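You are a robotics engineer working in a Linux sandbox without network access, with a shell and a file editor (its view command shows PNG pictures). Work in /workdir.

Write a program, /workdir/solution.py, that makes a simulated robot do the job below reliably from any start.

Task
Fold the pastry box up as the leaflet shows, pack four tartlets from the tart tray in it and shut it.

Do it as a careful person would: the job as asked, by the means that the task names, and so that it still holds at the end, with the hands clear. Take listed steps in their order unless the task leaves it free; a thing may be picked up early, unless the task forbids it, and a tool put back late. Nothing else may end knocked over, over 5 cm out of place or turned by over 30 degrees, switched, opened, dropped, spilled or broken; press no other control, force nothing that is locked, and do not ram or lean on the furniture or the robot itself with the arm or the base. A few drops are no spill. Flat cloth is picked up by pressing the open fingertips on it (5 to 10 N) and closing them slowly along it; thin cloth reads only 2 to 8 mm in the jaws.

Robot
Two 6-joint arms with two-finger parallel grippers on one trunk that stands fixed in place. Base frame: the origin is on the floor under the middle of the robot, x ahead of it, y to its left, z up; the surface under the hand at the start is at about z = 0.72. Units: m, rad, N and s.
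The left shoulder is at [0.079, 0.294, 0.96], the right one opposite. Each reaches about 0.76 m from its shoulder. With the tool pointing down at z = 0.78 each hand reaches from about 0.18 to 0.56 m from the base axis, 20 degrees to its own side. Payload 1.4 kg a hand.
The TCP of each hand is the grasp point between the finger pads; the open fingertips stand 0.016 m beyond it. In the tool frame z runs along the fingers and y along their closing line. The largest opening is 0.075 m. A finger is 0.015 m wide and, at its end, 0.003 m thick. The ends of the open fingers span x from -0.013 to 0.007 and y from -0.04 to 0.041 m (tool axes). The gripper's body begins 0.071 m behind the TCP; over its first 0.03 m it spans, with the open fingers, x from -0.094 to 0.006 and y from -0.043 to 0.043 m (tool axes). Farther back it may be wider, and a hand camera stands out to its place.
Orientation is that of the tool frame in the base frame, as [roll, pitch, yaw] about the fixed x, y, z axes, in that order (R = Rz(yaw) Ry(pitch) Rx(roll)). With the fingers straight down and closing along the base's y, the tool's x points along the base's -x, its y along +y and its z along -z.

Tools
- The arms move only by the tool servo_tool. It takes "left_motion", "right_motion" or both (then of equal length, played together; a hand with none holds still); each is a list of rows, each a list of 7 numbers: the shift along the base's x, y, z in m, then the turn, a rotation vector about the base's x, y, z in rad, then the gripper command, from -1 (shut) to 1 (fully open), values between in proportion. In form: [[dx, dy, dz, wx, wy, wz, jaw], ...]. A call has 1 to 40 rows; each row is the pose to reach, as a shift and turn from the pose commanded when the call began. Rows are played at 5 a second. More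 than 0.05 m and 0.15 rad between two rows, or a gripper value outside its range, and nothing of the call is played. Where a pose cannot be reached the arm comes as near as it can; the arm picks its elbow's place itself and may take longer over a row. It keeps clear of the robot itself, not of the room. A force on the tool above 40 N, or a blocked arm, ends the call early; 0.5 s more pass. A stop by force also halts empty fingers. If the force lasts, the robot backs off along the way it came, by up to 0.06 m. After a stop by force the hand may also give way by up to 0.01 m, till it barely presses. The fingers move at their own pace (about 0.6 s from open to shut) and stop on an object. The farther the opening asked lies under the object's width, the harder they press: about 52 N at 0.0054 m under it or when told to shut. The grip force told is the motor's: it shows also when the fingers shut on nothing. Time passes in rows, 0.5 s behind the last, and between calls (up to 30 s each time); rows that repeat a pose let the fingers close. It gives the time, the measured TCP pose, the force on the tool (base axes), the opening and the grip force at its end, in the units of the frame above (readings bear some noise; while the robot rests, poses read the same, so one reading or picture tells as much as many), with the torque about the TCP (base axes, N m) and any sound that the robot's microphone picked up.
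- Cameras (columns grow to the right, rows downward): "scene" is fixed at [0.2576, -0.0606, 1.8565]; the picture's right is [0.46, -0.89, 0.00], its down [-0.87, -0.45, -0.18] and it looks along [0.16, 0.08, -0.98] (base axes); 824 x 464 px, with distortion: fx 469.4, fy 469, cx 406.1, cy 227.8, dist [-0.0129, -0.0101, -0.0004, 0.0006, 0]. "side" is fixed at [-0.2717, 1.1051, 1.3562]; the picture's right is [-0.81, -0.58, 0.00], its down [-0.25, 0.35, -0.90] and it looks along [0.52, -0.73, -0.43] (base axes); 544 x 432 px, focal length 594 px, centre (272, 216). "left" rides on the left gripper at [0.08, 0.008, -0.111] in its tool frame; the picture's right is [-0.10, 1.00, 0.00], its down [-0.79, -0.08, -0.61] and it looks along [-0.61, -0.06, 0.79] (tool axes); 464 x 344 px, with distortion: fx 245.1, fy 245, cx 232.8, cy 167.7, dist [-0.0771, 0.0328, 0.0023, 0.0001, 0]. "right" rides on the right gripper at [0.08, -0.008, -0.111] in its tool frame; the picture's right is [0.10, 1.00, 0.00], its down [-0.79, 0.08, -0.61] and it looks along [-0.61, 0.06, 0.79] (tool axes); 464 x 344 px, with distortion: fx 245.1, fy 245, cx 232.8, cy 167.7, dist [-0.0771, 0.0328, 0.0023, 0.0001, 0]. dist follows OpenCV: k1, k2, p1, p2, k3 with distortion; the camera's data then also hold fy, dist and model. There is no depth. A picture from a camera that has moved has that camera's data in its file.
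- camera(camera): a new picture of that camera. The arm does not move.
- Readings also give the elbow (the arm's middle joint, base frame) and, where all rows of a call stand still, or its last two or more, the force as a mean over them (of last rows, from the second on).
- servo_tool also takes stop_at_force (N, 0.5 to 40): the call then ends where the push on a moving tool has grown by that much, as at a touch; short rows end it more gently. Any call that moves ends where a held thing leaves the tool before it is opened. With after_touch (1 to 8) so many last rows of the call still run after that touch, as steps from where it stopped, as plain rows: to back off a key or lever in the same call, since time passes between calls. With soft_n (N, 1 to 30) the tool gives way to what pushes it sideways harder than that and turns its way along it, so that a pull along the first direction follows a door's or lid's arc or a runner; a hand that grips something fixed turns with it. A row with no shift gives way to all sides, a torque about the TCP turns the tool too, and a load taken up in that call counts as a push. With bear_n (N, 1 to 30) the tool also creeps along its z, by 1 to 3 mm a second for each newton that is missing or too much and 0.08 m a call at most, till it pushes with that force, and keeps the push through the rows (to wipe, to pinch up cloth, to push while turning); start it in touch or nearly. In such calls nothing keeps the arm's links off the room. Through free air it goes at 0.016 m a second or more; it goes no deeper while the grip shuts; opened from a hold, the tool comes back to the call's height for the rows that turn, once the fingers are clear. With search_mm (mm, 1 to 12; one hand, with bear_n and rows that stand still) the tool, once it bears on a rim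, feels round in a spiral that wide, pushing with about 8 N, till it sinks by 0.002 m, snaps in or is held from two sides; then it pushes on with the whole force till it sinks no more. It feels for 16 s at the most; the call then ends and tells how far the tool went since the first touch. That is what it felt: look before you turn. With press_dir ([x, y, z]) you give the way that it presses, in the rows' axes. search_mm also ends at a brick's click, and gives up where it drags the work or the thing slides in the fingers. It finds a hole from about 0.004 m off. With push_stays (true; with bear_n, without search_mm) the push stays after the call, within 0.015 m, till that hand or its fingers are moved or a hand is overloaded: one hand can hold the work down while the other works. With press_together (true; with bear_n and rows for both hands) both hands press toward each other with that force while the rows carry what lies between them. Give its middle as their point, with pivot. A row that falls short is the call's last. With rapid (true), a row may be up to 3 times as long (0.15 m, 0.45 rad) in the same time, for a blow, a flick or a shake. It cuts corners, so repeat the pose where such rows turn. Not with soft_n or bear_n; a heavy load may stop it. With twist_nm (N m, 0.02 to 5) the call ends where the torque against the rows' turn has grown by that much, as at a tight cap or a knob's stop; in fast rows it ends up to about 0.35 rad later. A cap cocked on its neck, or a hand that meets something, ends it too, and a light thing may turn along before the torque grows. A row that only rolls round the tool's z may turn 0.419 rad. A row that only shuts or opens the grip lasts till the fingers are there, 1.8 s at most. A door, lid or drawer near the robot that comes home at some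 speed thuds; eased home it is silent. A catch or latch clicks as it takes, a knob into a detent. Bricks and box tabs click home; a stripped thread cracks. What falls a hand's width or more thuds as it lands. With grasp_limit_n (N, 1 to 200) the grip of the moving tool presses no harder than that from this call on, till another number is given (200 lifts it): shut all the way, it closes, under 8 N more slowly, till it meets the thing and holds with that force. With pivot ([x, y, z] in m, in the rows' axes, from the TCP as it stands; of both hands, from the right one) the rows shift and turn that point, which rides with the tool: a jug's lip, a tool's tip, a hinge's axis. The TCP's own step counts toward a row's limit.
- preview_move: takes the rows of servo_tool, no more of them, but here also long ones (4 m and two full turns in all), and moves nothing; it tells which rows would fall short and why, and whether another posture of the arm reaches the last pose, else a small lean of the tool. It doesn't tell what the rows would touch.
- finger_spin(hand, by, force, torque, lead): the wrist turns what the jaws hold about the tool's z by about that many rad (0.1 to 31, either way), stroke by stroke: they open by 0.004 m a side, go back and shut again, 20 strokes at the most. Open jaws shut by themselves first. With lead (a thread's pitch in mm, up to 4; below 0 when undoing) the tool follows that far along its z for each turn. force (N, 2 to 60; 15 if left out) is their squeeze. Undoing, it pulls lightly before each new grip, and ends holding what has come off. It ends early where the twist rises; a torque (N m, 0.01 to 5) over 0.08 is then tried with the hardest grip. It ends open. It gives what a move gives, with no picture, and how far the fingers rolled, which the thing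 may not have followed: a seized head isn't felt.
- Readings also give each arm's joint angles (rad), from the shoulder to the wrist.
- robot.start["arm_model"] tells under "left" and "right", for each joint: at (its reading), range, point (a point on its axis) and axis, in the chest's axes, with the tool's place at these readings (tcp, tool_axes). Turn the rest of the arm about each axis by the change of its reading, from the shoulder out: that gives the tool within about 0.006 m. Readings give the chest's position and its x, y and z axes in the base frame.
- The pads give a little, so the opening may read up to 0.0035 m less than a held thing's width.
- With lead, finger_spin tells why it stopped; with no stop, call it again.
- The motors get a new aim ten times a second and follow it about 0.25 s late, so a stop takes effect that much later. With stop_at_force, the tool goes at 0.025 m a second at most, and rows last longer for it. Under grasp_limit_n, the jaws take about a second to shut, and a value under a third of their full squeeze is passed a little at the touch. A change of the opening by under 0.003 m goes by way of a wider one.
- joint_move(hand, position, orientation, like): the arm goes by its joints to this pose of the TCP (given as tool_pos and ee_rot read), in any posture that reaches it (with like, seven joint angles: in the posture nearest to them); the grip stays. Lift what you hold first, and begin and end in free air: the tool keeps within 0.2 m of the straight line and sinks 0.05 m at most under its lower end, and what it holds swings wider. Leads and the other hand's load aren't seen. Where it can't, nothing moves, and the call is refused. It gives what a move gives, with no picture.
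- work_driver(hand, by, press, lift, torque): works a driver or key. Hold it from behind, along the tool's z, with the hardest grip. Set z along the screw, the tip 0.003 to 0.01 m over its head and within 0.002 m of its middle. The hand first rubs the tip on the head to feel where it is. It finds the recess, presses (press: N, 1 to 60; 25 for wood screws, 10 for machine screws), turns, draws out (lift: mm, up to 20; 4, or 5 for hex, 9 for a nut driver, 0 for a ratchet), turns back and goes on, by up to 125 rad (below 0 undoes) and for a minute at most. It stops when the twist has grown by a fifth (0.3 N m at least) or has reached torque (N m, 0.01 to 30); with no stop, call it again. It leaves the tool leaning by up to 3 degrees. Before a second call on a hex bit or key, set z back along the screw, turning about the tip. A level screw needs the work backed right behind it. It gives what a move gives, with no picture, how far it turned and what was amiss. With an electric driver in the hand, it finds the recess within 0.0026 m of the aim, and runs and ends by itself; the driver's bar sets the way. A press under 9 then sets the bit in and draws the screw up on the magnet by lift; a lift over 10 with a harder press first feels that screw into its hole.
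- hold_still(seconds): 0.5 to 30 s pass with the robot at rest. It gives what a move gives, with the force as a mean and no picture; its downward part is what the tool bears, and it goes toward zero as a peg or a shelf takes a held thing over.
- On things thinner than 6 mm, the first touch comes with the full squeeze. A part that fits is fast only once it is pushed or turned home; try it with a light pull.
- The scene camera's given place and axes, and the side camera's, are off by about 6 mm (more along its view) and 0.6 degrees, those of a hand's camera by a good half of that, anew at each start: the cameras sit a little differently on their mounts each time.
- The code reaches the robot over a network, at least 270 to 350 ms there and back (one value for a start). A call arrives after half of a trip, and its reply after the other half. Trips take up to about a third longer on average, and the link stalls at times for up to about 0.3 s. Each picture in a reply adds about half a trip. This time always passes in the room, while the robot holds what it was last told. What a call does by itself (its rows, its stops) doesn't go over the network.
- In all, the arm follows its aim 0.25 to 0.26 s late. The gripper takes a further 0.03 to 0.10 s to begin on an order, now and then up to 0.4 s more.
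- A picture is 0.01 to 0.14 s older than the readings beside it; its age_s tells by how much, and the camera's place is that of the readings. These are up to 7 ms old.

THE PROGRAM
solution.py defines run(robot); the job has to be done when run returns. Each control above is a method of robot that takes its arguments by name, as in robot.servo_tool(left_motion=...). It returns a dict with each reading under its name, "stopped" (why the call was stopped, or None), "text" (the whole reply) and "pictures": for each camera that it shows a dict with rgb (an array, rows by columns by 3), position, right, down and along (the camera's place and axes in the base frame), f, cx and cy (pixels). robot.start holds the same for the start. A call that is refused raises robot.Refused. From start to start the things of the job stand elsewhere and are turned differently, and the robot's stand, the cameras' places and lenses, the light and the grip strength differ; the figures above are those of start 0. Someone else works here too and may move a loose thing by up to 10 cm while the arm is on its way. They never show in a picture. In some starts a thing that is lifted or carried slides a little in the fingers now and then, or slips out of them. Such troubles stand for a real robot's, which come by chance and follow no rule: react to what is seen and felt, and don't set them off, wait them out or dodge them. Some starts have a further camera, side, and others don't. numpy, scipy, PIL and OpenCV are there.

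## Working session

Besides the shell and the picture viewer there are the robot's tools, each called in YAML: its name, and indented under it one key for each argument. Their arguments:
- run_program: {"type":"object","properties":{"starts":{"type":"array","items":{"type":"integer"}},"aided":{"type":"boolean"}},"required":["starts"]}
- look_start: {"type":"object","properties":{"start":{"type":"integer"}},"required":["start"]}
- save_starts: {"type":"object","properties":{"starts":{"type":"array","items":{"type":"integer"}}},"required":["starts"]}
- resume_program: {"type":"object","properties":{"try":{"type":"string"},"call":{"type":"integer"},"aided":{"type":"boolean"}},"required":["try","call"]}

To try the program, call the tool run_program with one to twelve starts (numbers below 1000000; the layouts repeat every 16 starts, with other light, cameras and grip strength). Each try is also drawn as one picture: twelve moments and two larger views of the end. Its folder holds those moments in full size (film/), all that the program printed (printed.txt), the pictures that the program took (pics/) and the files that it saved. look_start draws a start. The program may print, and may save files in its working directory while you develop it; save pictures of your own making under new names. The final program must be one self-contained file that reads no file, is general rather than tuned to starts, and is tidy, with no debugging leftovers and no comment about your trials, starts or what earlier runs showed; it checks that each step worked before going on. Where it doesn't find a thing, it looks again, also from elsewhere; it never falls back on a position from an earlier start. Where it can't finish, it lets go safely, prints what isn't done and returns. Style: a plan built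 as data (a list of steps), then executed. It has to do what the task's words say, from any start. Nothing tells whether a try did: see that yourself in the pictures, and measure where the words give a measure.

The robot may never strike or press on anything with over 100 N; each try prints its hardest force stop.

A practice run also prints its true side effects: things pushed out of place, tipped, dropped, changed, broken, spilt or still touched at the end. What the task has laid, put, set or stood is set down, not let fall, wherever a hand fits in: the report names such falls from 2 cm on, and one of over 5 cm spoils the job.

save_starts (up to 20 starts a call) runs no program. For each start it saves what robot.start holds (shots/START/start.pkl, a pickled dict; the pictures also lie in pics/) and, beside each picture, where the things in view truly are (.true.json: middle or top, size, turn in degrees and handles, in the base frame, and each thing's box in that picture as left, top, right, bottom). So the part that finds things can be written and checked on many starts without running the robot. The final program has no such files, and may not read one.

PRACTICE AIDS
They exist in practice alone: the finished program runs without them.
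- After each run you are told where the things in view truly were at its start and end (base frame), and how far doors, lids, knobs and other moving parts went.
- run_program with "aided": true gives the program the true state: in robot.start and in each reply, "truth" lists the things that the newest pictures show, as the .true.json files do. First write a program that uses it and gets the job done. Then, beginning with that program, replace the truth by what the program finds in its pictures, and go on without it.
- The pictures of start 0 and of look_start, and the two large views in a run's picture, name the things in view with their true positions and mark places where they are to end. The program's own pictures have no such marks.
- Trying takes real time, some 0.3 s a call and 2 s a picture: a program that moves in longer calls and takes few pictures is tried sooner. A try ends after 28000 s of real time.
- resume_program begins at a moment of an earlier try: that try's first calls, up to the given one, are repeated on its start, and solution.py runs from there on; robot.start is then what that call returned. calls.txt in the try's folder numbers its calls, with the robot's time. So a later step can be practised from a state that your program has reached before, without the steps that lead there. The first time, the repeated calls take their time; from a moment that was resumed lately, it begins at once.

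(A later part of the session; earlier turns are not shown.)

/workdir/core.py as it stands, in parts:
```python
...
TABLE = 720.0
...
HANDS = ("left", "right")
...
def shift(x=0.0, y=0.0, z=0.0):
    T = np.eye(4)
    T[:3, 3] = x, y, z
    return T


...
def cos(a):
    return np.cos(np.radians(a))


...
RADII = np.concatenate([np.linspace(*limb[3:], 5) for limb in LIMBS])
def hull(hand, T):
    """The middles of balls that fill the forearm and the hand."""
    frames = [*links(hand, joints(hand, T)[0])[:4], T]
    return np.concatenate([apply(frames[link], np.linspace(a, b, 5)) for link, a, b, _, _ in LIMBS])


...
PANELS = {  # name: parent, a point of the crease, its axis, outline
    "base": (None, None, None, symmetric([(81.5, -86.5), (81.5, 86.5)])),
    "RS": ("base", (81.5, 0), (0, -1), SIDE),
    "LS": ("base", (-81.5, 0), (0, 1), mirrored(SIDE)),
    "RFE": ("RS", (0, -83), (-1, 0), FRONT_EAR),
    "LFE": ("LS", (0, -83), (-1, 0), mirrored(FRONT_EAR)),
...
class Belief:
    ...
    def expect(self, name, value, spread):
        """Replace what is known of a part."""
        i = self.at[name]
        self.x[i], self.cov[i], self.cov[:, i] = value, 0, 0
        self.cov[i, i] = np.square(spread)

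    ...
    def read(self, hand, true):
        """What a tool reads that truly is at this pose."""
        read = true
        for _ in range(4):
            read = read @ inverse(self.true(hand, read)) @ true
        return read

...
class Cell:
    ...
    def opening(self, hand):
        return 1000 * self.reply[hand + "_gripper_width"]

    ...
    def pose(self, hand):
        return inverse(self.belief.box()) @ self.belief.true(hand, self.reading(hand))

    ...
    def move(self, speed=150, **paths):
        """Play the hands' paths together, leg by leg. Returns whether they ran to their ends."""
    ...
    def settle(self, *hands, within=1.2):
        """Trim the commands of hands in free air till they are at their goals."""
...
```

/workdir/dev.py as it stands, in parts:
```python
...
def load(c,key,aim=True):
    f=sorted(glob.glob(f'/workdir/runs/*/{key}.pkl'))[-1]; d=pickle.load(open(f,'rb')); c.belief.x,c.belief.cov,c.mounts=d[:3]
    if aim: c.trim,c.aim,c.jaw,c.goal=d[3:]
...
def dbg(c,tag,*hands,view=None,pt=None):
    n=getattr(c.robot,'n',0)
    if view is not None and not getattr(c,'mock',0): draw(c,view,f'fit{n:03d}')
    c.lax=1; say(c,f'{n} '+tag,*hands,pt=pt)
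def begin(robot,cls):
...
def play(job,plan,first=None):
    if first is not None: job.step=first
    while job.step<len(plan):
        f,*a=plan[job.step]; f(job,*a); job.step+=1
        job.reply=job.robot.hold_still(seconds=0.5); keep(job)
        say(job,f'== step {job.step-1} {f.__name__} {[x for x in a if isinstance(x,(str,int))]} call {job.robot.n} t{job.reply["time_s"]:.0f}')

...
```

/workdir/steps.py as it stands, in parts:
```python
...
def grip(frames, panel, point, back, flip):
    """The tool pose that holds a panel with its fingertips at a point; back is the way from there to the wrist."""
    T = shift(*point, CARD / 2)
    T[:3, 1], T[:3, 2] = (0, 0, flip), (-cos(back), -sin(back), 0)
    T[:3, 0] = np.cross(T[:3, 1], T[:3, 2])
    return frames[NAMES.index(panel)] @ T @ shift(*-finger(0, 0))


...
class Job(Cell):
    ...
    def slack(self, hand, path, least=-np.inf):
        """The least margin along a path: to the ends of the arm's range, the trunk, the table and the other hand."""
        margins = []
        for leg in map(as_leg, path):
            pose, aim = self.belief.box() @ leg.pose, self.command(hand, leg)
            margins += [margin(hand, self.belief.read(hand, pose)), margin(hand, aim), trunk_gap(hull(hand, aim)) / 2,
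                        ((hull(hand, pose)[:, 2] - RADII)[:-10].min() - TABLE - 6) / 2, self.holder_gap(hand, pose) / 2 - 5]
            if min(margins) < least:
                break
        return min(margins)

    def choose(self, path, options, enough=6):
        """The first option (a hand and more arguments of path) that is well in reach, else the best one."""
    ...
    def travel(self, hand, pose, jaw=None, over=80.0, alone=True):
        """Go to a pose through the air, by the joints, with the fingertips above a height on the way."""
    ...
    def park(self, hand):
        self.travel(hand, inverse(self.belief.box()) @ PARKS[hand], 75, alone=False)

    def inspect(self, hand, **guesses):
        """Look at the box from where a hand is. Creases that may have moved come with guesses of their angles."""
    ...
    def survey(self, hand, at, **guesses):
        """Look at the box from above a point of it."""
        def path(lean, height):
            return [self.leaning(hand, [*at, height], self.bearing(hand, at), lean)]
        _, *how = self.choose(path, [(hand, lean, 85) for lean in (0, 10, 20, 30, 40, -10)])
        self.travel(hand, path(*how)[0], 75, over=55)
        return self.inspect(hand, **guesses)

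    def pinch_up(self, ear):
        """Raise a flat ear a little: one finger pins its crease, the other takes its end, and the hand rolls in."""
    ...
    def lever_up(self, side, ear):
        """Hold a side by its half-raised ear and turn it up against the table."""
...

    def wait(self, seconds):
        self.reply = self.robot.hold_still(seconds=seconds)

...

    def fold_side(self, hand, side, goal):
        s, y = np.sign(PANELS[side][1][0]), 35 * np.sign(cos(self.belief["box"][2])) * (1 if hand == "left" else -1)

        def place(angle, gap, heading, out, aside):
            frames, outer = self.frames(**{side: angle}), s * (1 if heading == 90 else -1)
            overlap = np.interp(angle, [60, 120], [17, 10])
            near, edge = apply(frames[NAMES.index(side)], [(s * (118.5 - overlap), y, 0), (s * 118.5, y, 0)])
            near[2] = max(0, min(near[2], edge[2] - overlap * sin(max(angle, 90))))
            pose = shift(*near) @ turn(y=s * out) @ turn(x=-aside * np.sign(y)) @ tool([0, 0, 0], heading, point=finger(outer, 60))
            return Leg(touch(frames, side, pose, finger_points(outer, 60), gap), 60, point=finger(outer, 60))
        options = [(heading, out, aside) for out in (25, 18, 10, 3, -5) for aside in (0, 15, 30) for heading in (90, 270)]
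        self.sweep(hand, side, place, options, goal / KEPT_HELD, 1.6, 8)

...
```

```bash
cd /workdir; cat dev.py solution.py mock.py fits.py t5.py
```

```text
import pickle,os,glob
from core import *
np.set_printoptions(precision=1,suppress=True,linewidth=220)
SH={'left side':'LS','right side':'RS','left front ear':'LFE','right front ear':'RFE','left back ear':'LBE','right back ear':'RBE','front wall':'FW','wall top':'WT','inner wall':'IW','back wall':'BW','lid':'LID','left lid wing':'LW','right lid wing':'RW','lid flap':'TUCK'}
f1=lambda v:' '.join('%.1f'%x for x in v)
f0=lambda v:' '.join('%.0f'%x for x in v)
LOG=[]
def truth(c):
    ang={}; box=None
    for t in c.reply.get('truth') or []:
        if t['name']=='pastry box': box=t
        elif 'now' in t and 'pastry' in t['name']: k=t['name'][11:]; ang[SH.get(k,k)]=t['now']
    return box,ang
def say(c,tag,*hands,pt=None):
    box,ang=truth(c); s=tag
    for h in hands:
        p=finger(0,0) if pt is None else pt
        LOG.append((h,c.aim[h],c.reading(h),c.reply[h+'_contact_force'],c.reply[h+'_ft_torque'],tag)); pickle.dump(LOG,open('log.pkl','wb'))
        s+=f" | {h[0]} {f1(apply(c.pose(h),p))} F {f0(c.force(h))} w{c.opening(h):.1f}"
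        if c.reply[h+'_grip_force']>1.5: s+=f" g{c.reply[h+'_grip_force']:.0f}"
    if box: s+=f" | box {f0(apply(inverse(c.belief.box()),1000*np.array(box['centre'])))} y{(box['yaw']-c.belief['box'][2]+180)%360-180:.0f} t{box['tilt']:.0f}"
    s+=' '+' '.join(f'{k}{v:.0f}' for k,v in ang.items() if abs(v)>0.9)
    snd=[l for l in c.reply['text'].split('\n') if not l.startswith(('left_','right_','time_s','chest','left joints','right joints','Pictures','pictures'))]
    snd=' '.join(l for l in snd if not l.startswith(('stops so far','taken','stopped'))).replace('approached as far as the arm can','').replace('; the commanded pose is now the measured one','')
    print(s,snd[:110])
    if 'out of reach' in c.reply['text'] and not getattr(c,'lax',0): raise SystemExit
def from_truth(c,box=True,spread=(8,8,3)):
    b,ang=truth(c)
    if box and b: c.belief.expect('box',[b['centre'][0]*1e3,b['centre'][1]*1e3,b['yaw']],spread)
    for k,v in ang.items(): c.belief.expect(k,v,0.3 if abs(v)<1 else 1)
def draw(c,view,name,sc=2):
    im=view.rgb[:,:,::-1]; im=(255*np.clip(im/np.percentile(im,99.5),0,1)**0.75).astype(np.uint8); im=cv2.resize(im,None,fx=sc,fy=sc,interpolation=cv2.INTER_CUBIC)
    F=inverse(c.belief.eye(view))@c.belief.panels()
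    for p in view.pixels(on_panels(F,RIM_PANEL,RIM_POINT+[0,0,1.5])):
        if abs(p).max()<2000: cv2.circle(im,tuple(((p+.5)*sc-.5).round().astype(int)),1,(255,0,0),-1)
    cv2.imwrite(name+'.png',im)
def look(c,h,wide=False,quiet=False):
    v=c.view(h); a=apply(c.pose(h),finger(0,0)) if h in HANDS else np.zeros(3)
    s=c.belief.see_box(v,wide)
    if not quiet: print('  look',h,'%.2f'%s,c.belief.debug['found'],'innov',f1(apply(c.pose(h),finger(0,0))-a) if h in HANDS else '','box',c.belief['box'])
    return v
def save(c,key): pickle.dump((c.belief.x,c.belief.cov,c.mounts,c.trim,c.aim,c.jaw,c.goal),open(f'{key}.pkl','wb'))
def load(c,key,aim=True):
    f=sorted(glob.glob(f'/workdir/runs/*/{key}.pkl'))[-1]; d=pickle.load(open(f,'rb')); c.belief.x,c.belief.cov,c.mounts=d[:3]
    if aim: c.trim,c.aim,c.jaw,c.goal=d[3:]
def natural(c,h,p):
    d=apply(inverse(c.belief.box()),shoulder(h))-p
    return np.degrees(np.arctan2(d[1],d[0]))
def reachable(c,h,p,heading,need=4):
    "least outward lean"
    a=natural(c,h,np.array(p,float))
    for lean in range(0,50,5):
        T=shift(*p)@turn(-lean*sin(a),lean*cos(a),0)@tool([0,0,0],heading)
        if margin(h,c.belief.box()@T)>need: break
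    return T
def park(c,h):
    return inverse(c.belief.box())@tool([300,400 if h=='left' else -330,900],180)
def calibrate(c):
    from_truth(c)
    c.move(right=[(park(c,'right'),75)])
    for h,views in (('left',[([0,0,150],180),([0,60,110],110),([0,-60,90],215),([-30,-40,50],150)]),('right',[([0,0,150],215),([0,-60,90],265),([0,-70,90],160),([20,-70,50],215)])):
        got=False
        for i,(p,head) in enumerate(views):
            T=reachable(c,h,p,head)
            c.move(**{h:[(T,75),T,T]},speed=200); v=c.view(h)
            if not got: got=c.belief.see_fingers(v,c.opening(h))
            a=apply(c.pose(h),finger(0,0)); s=c.belief.see_box(v,wide=i<2)
            print('cal',h[0],'%.2f'%s,c.belief.debug['found'],'innov',f1(apply(c.pose(h),finger(0,0))-a),got,'lag',c.lag(h))
        c.move(**{h:[park(c,h)]},speed=200)

def leaning(c,h,p,heading,lean,point=finger(0,0)):
    a=natural(c,h,np.array(p,float))
    return shift(*p)@turn(-lean*sin(a),lean*cos(a),0)@tool([0,0,0],heading,point=point)

_y=np.load('/workdir/col.npy')
def balls(h,T,j):
    F=list(links(h,joints(h,T)[0])); F[-1]=T; x=_y; P=[];R=[]
    def add(k,a,b,r,n,r2=None):
        u=np.linspace(0,1,n)[:,None]; P.append(apply(F[k],(1-u)*np.array(a)+u*np.array(b))); R.append(r+u[:,0]*((r if r2 is None else r2)-r))
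    for s in(-1,1): add(4,[0,s*(j/2+3),8],[-40,s*(j/2+25),-55],8,4,8)
    add(4,[x[8],-50,-85],[x[8],50,-85],8,4)
    add(4,[x[12],-x[13],x[14]],[x[12],x[13],x[14]],x[15],4)
    add(4,[-44,0,x[16]],[-44,0,x[17]],x[18],3)
    add(4,[x[19],0,x[20]],[x[21],0,x[22]],x[23],3,x[24])
    add(2,[x[25],0,x[26]],[x[27],0,x[28]],x[29],3,x[30])
    add(1,[30,0,50],[225,0,62],45,6,30)
    return np.concatenate(P),np.concatenate(R)
def arm_gap2(A,B,ja=0,jb=0):
    P,R=balls('left',A,ja);Q,S=balls('right',B,jb); return (np.linalg.norm(P[:,None]-Q,axis=2)-R[:,None]-S).min()
def body_gap(h,T,j=0):
    P,R=balls(h,T,j); q=np.abs(P-[-200,0,788])-[364,450,88]
    return (np.linalg.norm(np.maximum(q,0),axis=1)+np.minimum(q.max(1),0)-R).min()

# ---- harness
class Counted:
    def __init__(s,robot,n): s.r=robot; s.n=n; s.start=robot.start; s.Refused=robot.Refused
    def __getattr__(s,k):
        f=getattr(s.r,k)
        def g(**kw):
            s.n+=1; r=f(**kw)
            if r.get('stopped'): print('  !!',s.n,r['stopped'][:90])
            return r
        return g
QUIET=[]
def dbg(c,tag,*hands,view=None,pt=None):
    n=getattr(c.robot,'n',0)
    if view is not None and not getattr(c,'mock',0): draw(c,view,f'fit{n:03d}')
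    c.lax=1; say(c,f'{n} '+tag,*hands,pt=pt)
def begin(robot,cls):
    "a fresh job, or the saved one of the moment that is resumed"
    t=robot.start['time_s']; job=cls.__new__(cls)
    if t<0.5:
        job.__init__(Counted(robot,0)); job.step=0; job.mock=type(robot).__name__=='Mock'; return job
    best=None
    for f in glob.glob('/workdir/runs/*/state_*.pkl'):
        d=pickle.load(open(f,'rb')); r=d['reply']
        e=abs(r['time_s']-t)/1000+sum(np.abs(np.array(r[h+'_tool_pos'])-robot.start[h+'_tool_pos']).sum() for h in HANDS)
        if best is None or e<best[0]-1e-9 or (abs(e-best[0])<1e-9 and f>best[1]): best=(e,f,d)
    e,f,d=best; print('resumed',f[14:],'%.4f'%e); n=d.pop('calls'); job.__dict__.update(d); job.robot=Counted(robot,n); job.mock=False; job.reply={**d['reply'],**robot.start}
    return job
def keep(job):
    d={k:v for k,v in job.__dict__.items() if k!='robot'}; d['reply']={k:v for k,v in job.reply.items() if k!='pictures'}; d['calls']=job.robot.n
    pickle.dump(d,open(f'state_{job.robot.n:04d}.pkl','wb'))
def play(job,plan,first=None):
    if first is not None: job.step=first
    while job.step<len(plan):
        f,*a=plan[job.step]; f(job,*a); job.step+=1
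        job.reply=job.robot.hold_still(seconds=0.5); keep(job)
        say(job,f'== step {job.step-1} {f.__name__} {[x for x in a if isinstance(x,(str,int))]} call {job.robot.n} t{job.reply["time_s"]:.0f}')

AID=True
def aid(c,view,guesses):
    box,ang=truth(c)
    if not c.mock: pickle.dump(dict(camera=view.camera,pic=c.reply['pictures'][view.camera],tool=view.tool,belief=c.belief,guesses=guesses,ang=ang,box=box,jaw=dict(c.jaw)),open(f'view{c.robot.n:03d}.pkl','wb'))
    if c.mock:
        for k,v in guesses.items(): c.belief.expect(k,v[-1],1)
        return {}
    if not AID: return guesses
    for k,v in ang.items(): c.belief.expect(k,v,0.3 if abs(v)<1 else 1)
    for k in guesses:
        if k not in ang: print('   no truth for',k)
    return {k:v for k,v in guesses.items() if k not in ang}
import sys; sys.path.insert(0,'/workdir')
from dev import *
from steps import *
J=Job
def run(robot):
    job=begin(robot,Job)
    play(job,[(J.lever_up,'RS','RBE'),(J.hold,'right',(0,-45)),(J.fold_side,'left','LS',84),(J.fold_side,'left','RS',84)],0)
# dry run of solution.py on a kinematic stand-in: python3 mock.py START
import sys,pickle,importlib,os,tempfile
sys.path.insert(0,'/workdir')
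import dev
from core import *
import core
class Mock:
    class Refused(Exception): pass
    def __init__(s,n):
        s.start=pickle.load(open(f'/workdir/shots/{n}/start.pkl','rb'))
        import json,glob
        s.start['truth']=json.load(open(glob.glob(f'/workdir/shots/{n}/pics/*scene*.true.json')[0]))['things']
        c=Cell(s); s.T=dict(c.aim); s.m=c.mounts; s.j={h:75 for h in HANDS}; s.n=0; s.rows=0
    def reply(s):
        r=dict(s.start,stopped=None,text='')
        for h in HANDS:
            r[h+'_tool_pos']=s.T[h][:3,3]/1000; r[h+'_ee_rot']=Rotation.from_matrix(s.T[h][:3,:3]).as_euler('xyz'); r[h+'_gripper_width']=max(1.7,s.j[h])/1000
        return r
    def servo_tool(s,**kw):
        s.n+=1; A=dict(s.T); worst={}
        n=max(len(kw.get(h+'_motion',[])) for h in HANDS); s.rows+=n
        for i in range(n):
            for h in HANDS:
                if h+'_motion' in kw:
                    r=kw[h+'_motion'][i]; T=turn(*np.degrees(r[3:6]))@A[h]; T[:3,3]=A[h][:3,3]+1000*np.array(r[:3]); s.T[h]=T; s.j[h]=(r[6]+1)*37.5
                    worst['reach '+h]=min(worst.get('reach '+h,99),margin(h,T))
                    worst['body '+h]=min(worst.get('body '+h,99),dev.body_gap(h,T,s.j[h]))
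            worst['arms']=min(worst.get('arms',99),dev.arm_gap2(s.T['left'],s.T['right'],s.j['left'],s.j['right'])-8)
        bad={k:round(v) for k,v in worst.items() if v<0}
        if bad:
            import traceback
            ln=[f.lineno for f in traceback.extract_stack() if f.filename.endswith(('solution.py','steps.py'))]
            print('!! line',ln,bad,{h:joints(h,s.T[h])[0].round() for h in HANDS if 'reach '+h in bad},file=sys.stderr)
        return s.reply()
    def hold_still(s,**k): return s.reply()
    def preview_move(s,**k): return dict(text='')
    def camera(s,camera):
        p=dict(s.start['pictures'].get(camera,s.start['pictures']['scene']))
        if camera in HANDS:
            T=s.T[camera]@s.m[camera]; p.update(position=T[:3,3]/1000,right=T[:3,0],down=T[:3,1],along=T[:3,2],rgb=p['rgb']*0)
        return dict(pictures={camera:p},stopped=None,text='')
if __name__=='__main__':
    import solution,io,contextlib
    for n in sys.argv[1:]:
        os.chdir(tempfile.mkdtemp()); m=Mock(int(n))
        buf=io.StringIO()
        with contextlib.redirect_stdout(buf): solution.run(m)
        print('\n'.join(l.split(' | ')[0] for l in buf.getvalue().split('\n') if 'choose' in l))
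        print('start',n,'calls',m.n,'rows',m.rows)
import cv2,numpy as np,sys,glob,os
run=sorted(glob.glob('/workdir/runs/*'))[-1] if sys.argv[1]=='-' else glob.glob(f'/workdir/runs/{int(sys.argv[1]):03d}_*')[0]
fs=[f'{run}/fit{int(n):03d}.png' for n in sys.argv[4:]] or sorted(glob.glob(run+'/fit*.png'))
cols=int(sys.argv[2]); sc=float(sys.argv[3]); ims=[]
for f in fs:
    i=cv2.resize(cv2.imread(f),None,fx=sc,fy=sc,interpolation=cv2.INTER_AREA); cv2.putText(i,os.path.basename(f)[:-4],(3,14),0,0.5,(0,255,255),1); ims.append(i)
h=max(i.shape[0] for i in ims); w=max(i.shape[1] for i in ims)
M=np.zeros(((len(ims)+cols-1)//cols*h,min(cols,len(ims))*w,3),np.uint8)
for k,i in enumerate(ims): M[k//cols*h:k//cols*h+i.shape[0],k%cols*w:k%cols*w+i.shape[1]]=i
cv2.imwrite('/workdir/v/a.png',M); print(len(ims),M.shape)
import sys,pickle,time
from steps import *
import mock,dev
j=Job(mock.Mock(6)); 
def ok(hand,T,F,names):
    W=j.belief.box()@T; H=hull(hand,W); B=j.belief.box()@F
    return min(margin(hand,W),trunk_gap(H)/2+3,((H[:,2]-RADII)[:-10].min()-TABLE-6)/2,(card_gap(B,H[:-10],names)-RADII[:-10]).min()/2)
def span(f,lo,hi):
    a=np.arange(lo,hi+1,5); m=np.array([f(x) for x in a])>1
    return a,m
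if sys.argv[1]=='side':
  for box in ((400,170,0),(370,170,0),(400,60,0),(400,170,15),(400,170,-15)):
    j.belief.expect('box',box,1)
    for side in ('LS','RS'):
        s=np.sign(PANELS[side][1][0]); res=[]
        for hand in HANDS:
          for flip in (1,-1):
            for pitch in range(-60,61,15):
              for y in (-50,0,50):
                def f(a):
                    F=j.frames(**{'LS':55,'RS':55,side:a}); return ok(hand,grip(F,side,(s*95,y),90-s*(90+pitch),flip),F,[n for n in NAMES])
                if f(100)<=1: continue
                a,m=span(f,60,155); i=list(a).index(100); lo=hi=i
                while lo>0 and m[lo-1]: lo-=1
                while hi<len(a)-1 and m[hi+1]: hi+=1
                if a[lo]<=85: res.append((int(a[hi]),-int(a[lo]),hand[0],flip,pitch,y))
        print(box,side,sorted(res)[::-1][:5])
```

```bash
cd /workdir; sed -n 150,261p old/steps_v1.py; ls start0/pics; ls shots/6 shots/6/pics
```

```text
            pose = shift(x, 0, z) @ turn(y=-lean) @ tool([0, 0, 0], heading, 0, pitch, inner)
            return Leg(self.hinge(ear, 99 * np.sign(PANELS[ear][3][0][0])) @ pose, jaw, (0, 0, -press), inner)
        hand, *how = self.choose(
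            lambda *how: [leg(-8, 55, -3, 62, 0, *how), leg(-8, 0, -3, 62, 20, *how), leg(-2, 0, 48, 44, 12, *how)],
            [(hand, heading, pitch) for pitch in (0, 10, -10, 20, -20) for hand in HANDS for heading in (90, 270)])
        jaw = length + 16
        self.travel(hand, leg(-8, 55, -3, jaw, 0, *how).pose, jaw, over=50)
        self.inspect(hand)
        self.move(**{hand: [leg(-8, 12, -3, jaw, 0, *how)]})
        self.settle(hand)
        self.move(70, **{hand: [leg(-8, 3, -3, jaw, 0, *how), leg(-8, -1, -3, jaw, 20, *how)]})
        self.move(40, **{hand: [leg(-8, -1, -3, jaw - 9, 20, *how)._replace(jaw=0)] * 5}, grasp_limit_n=9)
        dbg(self, "closed", hand)  # DEV
        for leans in ((4, 11), (18, 25), (32, 40), (44, 48)):
            jaw = np.clip(self.opening(hand), length - 4, length + 8)
            self.move(60, **{hand: [leg(min(-2, length - jaw - 1), -1, lean, jaw, np.interp(lean, [25, 45], [20, 12]), *how)._replace(jaw=0) for lean in leans]})
            dbg(self, "rolled", hand)  # DEV
        self.move(200, **{hand: [leg(-3, 3, 48, self.opening(hand) + 6, 0, *how), leg(-8, 8, 48, 70, 0, *how)]}, grasp_limit_n=200)
        self.move(120, **{hand: [leg(-30, 35, 38, 75, 0, *how), leg(-30, 60, 0, 75, 0, *how)]})
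        self.inspect(hand, **{ear: (0, 25)})

    def lever_up(self, side, ear):
        """Hold a side by its half-raised ear and turn it up against the table, with a new grip for each stroke."""
        s, e = np.sign(PANELS[ear][3][1])

        def held(angle, flip, skew):
            frames = self.frames(**{ear: 58, side: angle})
            return grip(frames, ear, (s * 100, e * 106), e * (90 - s * skew), flip) @ shift(-3, 0, 4)

        def stroke(start, sweep, *how):
            return [held(angle, *how) for angle in np.linspace(start, start + sweep, 6)]

        def options(start, hands, flips):
            return [(hand, start, sweep, flip, start + skew) for sweep in (66, 58, 50, 42, 34) if start + sweep < 105
                    for skew in (15, 5, 25, 10, 20, 0, -10) for hand in hands for flip in flips]
        hand, angle, sweep, flip, skew = self.choose(stroke, options(self.belief[side], HANDS, (1, -1)), 2)
        self.travel(hand, shift(0, e * 20, 45) @ held(angle, flip, skew), 40, over=45)
        self.inspect(hand)
        near = held(angle, flip, skew)
        self.move(**{hand: [shift(0, e * 20, 10) @ near]})
        self.settle(hand)
        self.move(50, **{hand: [shift(0, e * 20, -5) @ near, (shift(0, e * 6, -4) @ near, 14), (near, 0), near]})
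        dbg(self, "clamped", hand)  # DEV
        while self.opening(hand) > 0.8:
            self.move(90, **{hand: stroke(angle, sweep, flip, skew)[1:]})
            dbg(self, "turned", hand)  # DEV
            angle += sweep - SPRING
            back = held(angle, flip, skew)
            if angle > 54:
                break
            _, _, sweep, _, skew = self.choose(stroke, options(angle, [hand], [flip]), 2)
            again = held(angle, flip, skew)
            self.move(100, **{hand: [back, (back, 9), back, again, again, (again, 0), again]})
            dbg(self, "again", hand)  # DEV
        else:
            back = self.pose(hand)
        self.move(100, **{hand: [back, (back, 20), back, back @ shift(z=-45)]})
        self.survey(hand, (s * 70, e * 50), **{side: (angle,), ear: (30,)})

    def set_wall(self, side, goal):
        """Clamp a raised side and bend it so far past its goal that it springs back to it."""
        s, start = np.sign(PANELS[side][1][0]), self.belief[side]
        end = goal + SPRING * np.sign(goal - start)

        def held(angle, flip, pitch, y):
            return grip(self.frames(**{side: angle}), side, (s * 90, y), 90 - s * (90 + pitch), flip) @ shift(-3)

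        def path(first, *how):
            near, out = held(first, *how), s * 18 * (cos(start) - cos(first))
            return [(shift(out, 0, 50) @ near, 46), (shift(out) @ near, 46), (near, 0), near] + [
                held(angle, *how) for angle in (*np.linspace(first, end, 4)[1:], goal)]
        hand, *how = self.choose(path, [(hand, max(start, first), flip, pitch, y) for first in (78, 84, 90) for pitch in (0, 15, -15, 30, -30)
                                        for y in (0, -40, 40) for hand in HANDS for flip in (1, -1)])
        self.travel(hand, path(*how)[0][0], 46, over=50)
        self.inspect(hand)
        legs = path(*how)
        self.move(60, **{hand: legs[:4]})
        dbg(self, "clamped", hand)  # DEV
        self.move(80, **{hand: legs[4:-1]})
        dbg(self, "turned", hand)  # DEV
        self.move(100, **{hand: [legs[-1], (legs[-1], 30), legs[-1], shift(z=50) @ legs[-1]]})
        self.inspect(hand, **{side: (goal,)})

    def fold_ear(self, ear, goal):
        """Fold an ear in: one finger pins the bottom of the box while the other sweeps the ear round."""
        s, e = np.sign(PANELS[ear][3][1])
        end = goal + SPRING

        def leg(angle, jaw, z, press, side):
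            """The angle is that of the closing line, from the flat ear's direction toward the outside."""
            heading = np.degrees(np.arctan2(e * cos(angle), s * sin(angle))) - 90 * side
            anchor = finger(side, jaw, 3)
            pose = tool([s * 57.5, e * 56, z], heading, 6 * side, 28 if side * s * e < 0 else 0, anchor)
            return Leg(pose, jaw, (0, 0, -press), anchor)

        def path(side):
            last = 4.5 + 24 * cos(end) + 27 * sin(end)
            return [leg(45, 75, 50, 0, side), leg(45, 75, 12, 0, side), leg(45, 75, 3, 0, side), leg(45, 75, 0, 12, side),
                    leg(30, 62, 0, 12, side), leg(10, 52, 0, 12, side), leg(-5, 36, 0, 12, side),
                    leg(90 - end, last, 0, 12, side), leg(90 - end, last, 0, 12, side)]
        hand, side = self.choose(path, [(hand, side) for hand in HANDS for side in (1, -1)])
        self.travel(hand, path(side)[0].pose, 75, over=50)
        self.inspect(hand)
        legs = path(side)
        self.move(**{hand: legs[1:2]})
        self.settle(hand)
        self.move(70, **{hand: legs[2:4]})
        dbg(self, "pinned", hand)  # DEV
        self.move(70, **{hand: legs[4:]})
        dbg(self, "swept", hand)  # DEV
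        self.move(80, **{hand: [leg(0, 45, 0, 12, side), leg(0, 45, 4, 0, side), leg(0, 45, 55, 0, side)]})
        self.inspect(hand, **{ear: (goal,)})
000_left.json
000_left.png
000_right.json
000_right.png
000_scene.json
000_scene.png
000_side.json
000_side.png
shots/6:
pics
start.pkl

shots/6/pics:
000_left.json
000_left.png
000_left.true.json
000_right.json
000_right.png
000_right.true.json
000_scene.json
000_scene.png
000_scene.true.json
000_side.json
000_side.png
000_side.true.json
```

View /workdir/start0/pics/000_scene.png

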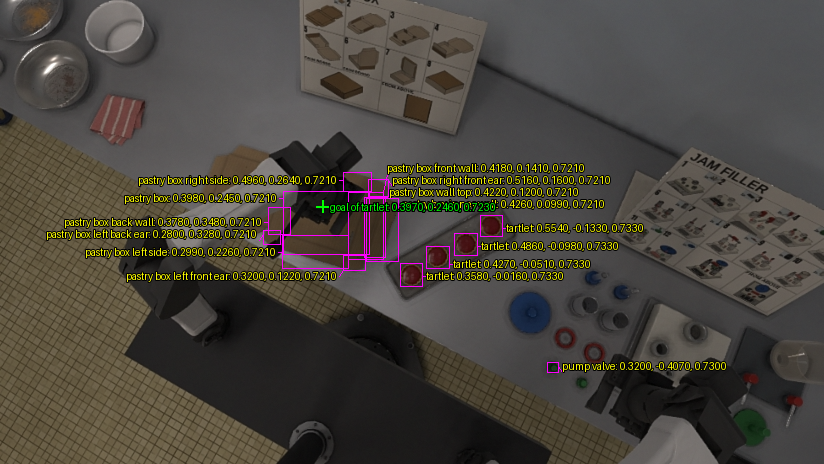

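```bash
cd /workdir; cp steps.py old/steps_v2.py; python3 - <<'E'
s=open('steps.py').read()
a=s.index('    def lever_up'); b=s.index('    def wait')
s=s[:a]+'''    def lever_up(self, side, ear):
        """Hold a side by its half-raised ear and turn it up against the table, with a new grip for each stroke."""
        s, e = np.sign(PANELS[ear][3][1])

        def held(angle, flip, skew):
            frames = self.frames(**{ear: 58, side: angle})
            return grip(frames, ear, (s * 100, e * 106), e * (90 - s * skew), flip) @ shift(-3, 0, 4)

        def stroke(start, sweep, *how):
            return [held(angle, *how) for angle in np.linspace(start, start + sweep, 6)]

        def options(start, hands, flips):
            return [(hand, start, sweep, flip, start + skew) for sweep in (74, 66, 58, 50, 42, 34) if start + sweep < 108
                    for skew in (15, 5, 25, 10, 20, 0, -10) for hand in hands for flip in flips]
        hand, angle, sweep, flip, skew = self.choose(stroke, options(self.belief[side], HANDS, (1, -1)), 2)
        self.travel(hand, shift(0, e * 20, 35) @ held(angle, flip, skew), 40, over=45)
        self.inspect(hand)
        self.settle(hand)
        near = held(angle, flip, skew)
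        self.move(60, **{hand: [shift(0, e * 20, -3) @ near, (shift(0, e * 6, -3) @ near, 14), (near, 0), near]})
        dbg(self, "clamped", hand)  # DEV
        for last in (False, False, True):
            if self.opening(hand) < 0.8:
                back = self.pose(hand)
                break
            self.move(90, **{hand: stroke(angle, sweep, flip, skew)[1:]})
            self.wait(2)
            dbg(self, "turned", hand)  # DEV
            angle = 0.53 * (angle + sweep)
            back = held(angle, flip, skew)
            if angle > 48 or last:
                break
            _, _, sweep, _, skew = self.choose(stroke, options(angle, [hand], [flip]), 2)
            again = held(angle, flip, skew)
            self.move(100, **{hand: [back, (back, 9), back, again, again, (again, 0), again]})
            dbg(self, "again", hand)  # DEV
        self.move(100, **{hand: [back, (back, 20), back, back @ shift(z=-45)]})
        self.survey(hand, (s * 70, e * 50), **{side: (angle,), ear: (30,)})

    def set_wall(self, side, goal):
        """Clamp a raised side and bend it so far past its goal that it springs back to it."""
        s, start = np.sign(PANELS[side][1][0]), self.belief[side]

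        def held(angle, flip, pitch, y):
            return grip(self.frames(**{side: angle}), side, (s * 95, y), 90 - s * (90 + pitch), flip) @ shift(-2)

        def path(peak, first, *how):
            near, out = held(first, *how), s * 18 * (cos(start) - cos(first))
            return [(shift(out, 0, 45) @ near, 46), (shift(out) @ near, 46), (near, 0), near] + [
                held(angle, *how) for angle in np.linspace(first, peak, 5)[1:]]
        hand, peak, *how = self.choose(path, [
            (hand, peak, max(start, first), flip, pitch, y) for peak in goal / 0.58 - np.array([0, 4, 8, 12]) for first in (76, 84)
            for pitch in (0, 15, -15, 30, -30, 45, -45) for y in (0, -40, 40) for hand in HANDS for flip in (1, -1)], 2)
        self.travel(hand, path(peak, *how)[0][0], 46, over=50)
        self.inspect(hand)
        legs = path(peak, *how)
        self.move(60, **{hand: legs[:4]})
        dbg(self, "clamped", hand)  # DEV
        self.move(80, **{hand: legs[4:]})
        self.wait(10)
        dbg(self, "turned", hand)  # DEV
        rest = held(0.58 * peak, *how[1:])
        self.move(100, **{hand: [held(0.8 * peak, *how[1:]), rest, (rest, 30), rest, shift(z=50) @ rest]})
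        self.inspect(hand, **{side: (0.58 * peak,)})

'''+s[b:]
a=s.index('    def fold_side'); b=s.index('    def fold_ear')
s=s[:a]+s[b:]
s=s.replace('''((hull(hand, pose)[:, 2] - RADII)[:-10].min() - TABLE - 6) / 2, self''','''((hull(hand, pose)[:, 2] - RADII)[:-10].min() - TABLE - 6) / 2, self''')
open('steps.py','w').write(s)
E
cat > solution.py <<'E'
import sys; sys.path.insert(0,'/workdir')
from dev import *
from steps import *
J=Job
def cal(c):
    load(c,'cal6',False); c.park('right')
    if c.mock: c.belief.expect('box',(390,190,0),1)
def ear_up(c,ear):
    for _ in range(4):
        if c.belief[ear]<15: c.pinch_up(ear)
def run(robot):
    job=begin(robot,Job)
    play(job,[(cal,),(J.drag,shift(390,190,720)),(ear_up,'LBE'),(J.lever_up,'LS','LBE'),(ear_up,'RBE'),(J.lever_up,'RS','RBE'),(J.set_wall,'RS',85),(J.set_wall,'LS',85)])
E
time python3 mock.py 6 2>&1 | head -30
```

```text
choose left 0 slack 39
choose left 90 0 slack 7
choose left 0 34 -1 5 slack 4
choose left 18 42 -1 23 slack 3
choose left 32 50 -1 42 slack 3
choose left 0 85 slack 37
choose left 90 0 slack 8
choose left 0 58 -1 5 slack 5
choose left 31 66 -1 41 slack 3
choose left 0 85 slack 34
choose left 147 76 1 15 0 slack 4
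choose left 143 76 -1 0 40 slack 3
start 6 calls 48 rows 348
real	0m11.559s
user	0m13.178s
sys	0m0.144s
```

resume_program:
  try: "039_start6"
  call: 8
  aided: true

```text
start 6: the program ran to its end; ended at 208 s after 90 calls; force stops 3, the hardest at 40 N; side effects: none; picture: runs/059_start6/film.png
truly, at the start (base frame, m): pastry box middle [0.465, 0.142, 0.721], turned -3.0 degrees; tartlet middle [0.422, -0.109, 0.733], turned -98.0 degrees; pastry box inside top [0.465, 0.144, 0.723], turned -3.0 degrees; tartlet middle [0.499, -0.111, 0.733], turned -75.0 degrees; tartlet middle [0.649, -0.132, 0.733], turned -29.0 degrees; tartlet middle [0.573, -0.13, 0.733], turned -52.0 degrees; pastry box left front ear middle [0.359, 0.042, 0.721], turned to 0.0 degrees (shut 90.0, open 0.0); pastry box left side middle [0.365, 0.148, 0.721], turned to 0.0 degrees (shut 90.0, open 0.0); pastry box inner wall middle [0.456, -0.006, 0.721], turned to 0.0 degrees (shut 90.0, open 0.0); pastry box wall top middle [0.457, 0.015, 0.721], turned to 0.0 degrees (shut 90.0, open 0.0); pastry box left back ear middle [0.371, 0.252, 0.721], turned to 0.0 degrees (shut 90.0, open 0.0); tart tray middle [0.536, -0.12, 0.724], turned -98.0 degrees; pastry box front wall middle [0.459, 0.037, 0.721], turned to -0.0 degrees (shut 90.0, open 0.0); pastry box back wall middle [0.47, 0.247, 0.721], turned to -0.0 degrees (shut 90.0, open 0.0); hopper lid middle [0.46, -0.407, 0.736], turned -90.0 degrees; pastry box right front ear middle [0.558, 0.031, 0.721], turned to 0.0 degrees (shut 90.0, open 0.0)
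truly, at the end (base frame, m): pastry box middle [0.371, 0.157, 0.721], turned -9.0 degrees; tartlet middle [0.422, -0.109, 0.733], turned -98.0 degrees; pastry box inside top [0.371, 0.159, 0.723], turned -9.0 degrees; tartlet middle [0.499, -0.111, 0.733], turned -75.0 degrees; tartlet middle [0.649, -0.132, 0.733], turned -29.0 degrees; tartlet middle [0.573, -0.13, 0.733], turned -52.0 degrees; pastry box left side middle [0.288, 0.17, 0.74], turned to 83.1 degrees (shut 90.0, open 0.0); pastry box left back ear middle [0.305, 0.273, 0.74], turned to 1.0 degrees (shut 90.0, open 0.0); pastry box back wall middle [0.387, 0.261, 0.722], turned to 0.1 degrees (shut 90.0, open 0.0); pastry box left front ear middle [0.271, 0.065, 0.74], turned to -0.8 degrees (shut 90.0, open 0.0); pastry box left lid wing middle [0.314, 0.376, 0.722], turned to 0.1 degrees (shut 90.0, open 0.0); pastry box front wall middle [0.354, 0.053, 0.722], turned to 0.3 degrees (shut 90.0, open 0.0); pastry box lid middle [0.403, 0.36, 0.722], turned to -0.2 degrees (shut 90.0, open 0.0); pastry box wall top middle [0.35, 0.031, 0.722], turned to 0.2 degrees (shut 90.0, open 0.0); pastry box right side middle [0.469, 0.141, 0.722], turned to 1.4 degrees (shut 90.0, open 0.0); pastry box right back ear middle [0.485, 0.243, 0.728], turned to 17.7 degrees (shut 90.0, open 0.0)
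truly, parts that move: pastry box left front ear turns from 90 (shut) to 0 (open) degrees: 0 at the start, -7.8 to 0 on the way, -0.8 at the end; pastry box left side turns from 90 (shut) to 0 (open) degrees: 0 at the start, -0.1 to 139.8 on the way, 83.1 at the end; pastry box inner wall turns from 90 (shut) to 0 (open) degrees: 0 at the start, 0 to 0 on the way, -0 at the end; pastry box wall top turns from 90 (shut) to 0 (open) degrees: 0 at the start, 0 to 0.2 on the way, 0.2 at the end; pastry box left back ear turns from 90 (shut) to 0 (open) degrees: 0 at the start, -10.1 to 60.5 on the way, 1 at the end; pastry box front wall turns from 90 (shut) to 0 (open) degrees: -0 at the start, -0 to 0.3 on the way, 0.3 at the end; pastry box back wall turns from 90 (shut) to 0 (open) degrees: -0 at the start, -0.1 to 1.4 on the way, 0.1 at the end; pastry box right front ear turns from 90 (shut) to 0 (open) degrees: 0 at the start, 0 to 0.1 on the way, 0.1 at the end
t4 LBE53 BW1 LS92 RBE2 
choose left 0 85 slack 46
50 see 0.75 d0.5  | box 16 -7 2 y-2 t0 LBE29 LS50 RBE1 
== step 3 lever_up ['LS', 'LBE'] call 51 t94 | box 16 -7 2 y-2 t0 LBE29 LS50 RBE1 
choose left 90 0 slack 11
53 see 0.92 d0.4  | box 16 -9 2 y-1 t0 RBE1 LBE29 LS50 
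59 closed | l 99.5 106.0 -6.2 F 0 1 17 w43.4 g6 | box 16 -8 2 y-1 t0 RBE2 LBE29 LS50 
60 rolled | l 99.9 103.4 -0.0 F 3 0 15 w39.3 g6 | box 16 -8 2 y-1 t0 RBE16 LBE29 LS50 
61 rolled | l 99.9 99.4 4.4 F 0 1 17 w39.3 g5 | box 16 -8 2 y-1 t0 RBE29 LBE29 LS50 
62 rolled | l 100.5 94.9 10.2 F -3 1 13 w39.3 g6 | box 16 -8 2 y-1 t0 RBE45 LBE29 LS50 
63 rolled | l 101.0 92.1 13.0 F -4 2 12 w39.3 g5 | box 16 -8 2 y-1 t0 RBE53 LBE29 LS50 
66 see 0.93 d0.6  | box 14 -8 2 y-1 t0 RBE23 LBE29 LS50 
== step 4 ear_up ['RBE'] call 67 t119 | box 14 -8 2 y-1 t0 RBE23 LBE29 LS50 
choose left 0 58 -1 5 slack 5
69 see 0.94 d1.3  | box 4 -11 2 y-1 t0 RBE23 LBE29 LS50 
  !! 72 stopped in row 1 (left hand): the force on the tool passed its limit at 40 N (the readings
  !! 73 stopped in row 7 (left hand): the force on the tool passed its limit at 40 N (the readings
73 clamped | l 138.4 122.5 18.2 F 4 2 0 w39.4 | box 4 -11 2 y-1 t0 RBE23 LBE29 LS50 
  !! 74 stopped in row 11 (left hand): the arm was blocked; the commanded pose is now the measured
75 turned | l 86.5 95.0 29.4 F 1 -0 0 w0.2 g45 | box 4 -11 2 y-1 t0 RBE23 LBE29 LS50 
choose left 31 58 -1 36 slack 4
76 again | l 73.7 89.5 16.6 F -5 -1 0 w0.2 g45 | box 4 -11 2 y-1 t0 RBE23 LBE29 LS50 
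choose left 0 85 slack 31
81 see 0.99 d0.2  | box 15 -8 2 y-2 t0 RBE18 LBE29 LS50 
== step 5 lever_up ['RS', 'RBE'] call 82 t149 | box 15 -8 2 y-2 t0 RBE18 LBE29 LS50 
choose left 147 76 1 15 0 slack 4
84 see 0.98 d1.6  | box 14 -5 2 y-1 t0 RBE18 LS50 LBE29 
85 clamped | l 70.8 -0.8 4.0 F 1 -0 -1 w0.1 g46 | box 12 -4 1 y-2 t0 RBE18 LS50 LBE29 
87 turned | l 62.9 -2.5 7.7 F 1 -0 1 w0.1 g45 | box 13 -4 1 y-1 t0 RBE18 LS50 LBE29 
89 see 0.97 d2.9  | box 16 -5 2 y-1 t0 RBE18 LS50 LBE29 
== step 6 set_wall ['RS', 85] call 90 t178 | box 16 -5 2 y-1 t0 RBE18 LS50 LBE29 
choose left 143 76 -1 0 40 slack 2
92 see 0.93 d1.4  | box 18 -7 2 y-2 t0 LS50 LBE29 
93 clamped | l -82.4 36.9 13.6 F -0 -0 4 w1.9 g59 | box 23 -7 2 y-1 t0 LS72 LBE29 RBE18 
95 turned | l -78.8 35.1 8.9 F -1 0 1 w2.4 g59 | box 13 -9 3 y-1 t1 LS140 LBE-10 LFE-8 RS2 RBE18 
97 see 0.80 d1.8  | box 20 -8 1 y-2 t0 LS83 LBE1 RS1 RBE18 
== step 7 set_wall ['LS', 85] call 98 t208 | box 20 -8 1 y-2 t0 LS83 LBE1 RS1 RBE18
```

```bash
cd /workdir; head -30 runs/059_start6/printed.txt | cut -c1-170; sed -n 75,84p runs/059_start6/calls.txt | cut -c1-250; python3 fits.py - 2 0.6 69 66; ls runs/059_start6/film
```

```text
resumed 039_start6/state_0008.pkl 0.0020
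choose left 90 0 slack 12
10 see 0.87 d0.3  | box 16 -10 1 y-2 t0  
14 closed | l -97.6 107.3 -3.1 F 0 -1 19 w45.7 g12 | box 16 -8 2 y-2 t0  
15 rolled | l -97.1 103.3 2.8 F 3 1 20 w45.0 g10 | box 16 -8 2 y-2 t0 LBE15 
16 rolled | l -96.8 98.5 7.4 F -0 0 21 w44.7 g5 | box 16 -8 2 y-2 t0 LBE30 
17 rolled | l -96.7 90.9 6.1 F 1 -2 11 w20.9 | box 16 -9 2 y-2 t0  
18 rolled | l -96.7 85.9 -0.9 F -1 2 7 w0.1 g26 | box 16 -8 2 y-3 t0  
21 see 0.94 d0.7  | box 16 -10 1 y-2 t0 LBE8 
choose left 90 0 slack 12
23 see 0.91 d0.6  | box 16 -10 1 y-2 t0 LBE8 
  !! 27 stopped in row 4 (left hand): the force on the tool passed its limit at 40 N (the readings
28 closed | l -96.1 107.6 -3.2 F 0 1 20 w44.7 g14 | box 17 -8 2 y-2 t0 LBE8 
29 rolled | l -95.7 103.8 2.8 F -1 1 21 w44.2 g10 | box 17 -8 2 y-2 t0 LBE24 
30 rolled | l -95.3 99.3 7.8 F 2 -1 17 w43.7 g5 | box 17 -8 2 y-2 t0 LBE38 
31 rolled | l -95.3 94.8 11.9 F 1 -1 14 w40.5 g7 | box 17 -9 2 y-2 t0 LBE52 
32 rolled | l -96.2 92.9 13.5 F -1 0 14 w40.1 g6 | box 17 -9 2 y-2 t0 LBE60 
35 see 0.91 d0.4  | box 17 -9 1 y-2 t0 LBE28 
== step 2 ear_up ['LBE'] call 36 t59 | box 17 -9 1 y-2 t0 LBE28 
choose left 0 58 -1 25 slack 3
38 see 0.95 d0.6  | box 18 -13 1 y-2 t0 LBE28 
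42 clamped | l -88.8 89.8 26.9 F -1 2 6 w2.2 g59 | box 22 -26 1 y-3 t0 LBE55 
44 turned | l -67.4 92.1 24.0 F -1 -0 0 w2.2 g59 | box 9 -25 2 y-6 t0 LBE53 LS57 
choose left 31 66 -1 56 slack 4
45 again | l -77.2 84.5 33.4 F 0 -1 4 w2.2 g59 | box 5 -40 1 y-6 t0 LBE52 LS30 
47 turned | l -55.7 94.3 12.9 F -2 -1 0 w2.1 g59 | box -0 -26 11 y-7 t4 LBE53 BW1 LS92 RBE2 
choose left 0 85 slack 46
50 see 0.75 d0.5  | box 16 -7 2 y-2 t0 LBE29 LS50 RBE1 
== step 3 lever_up ['LS', 'LBE'] call 51 t94 | box 16 -7 2 y-2 t0 LBE29 LS50 RBE1 
choose left 90 0 slack 11
75 135.1 s hold_still
76 139.7 s servo_tool
77 142.1 s servo_tool
78 144.2 s servo_tool
79 144.6 s camera
80 146.3 s hold_still
81 146.7 s camera
82 148.6 s hold_still
83 153.3 s servo_tool
84 153.8 s camera
2 (413, 1114, 3)
00_14s.png
01_27s.png
02_45s.png
03_57s.png
04_70s.png
05_83s.png
06_103s.png
07_117s.png
08_132s.png
09_149s.png
10_184s.png
11_208s.png
```

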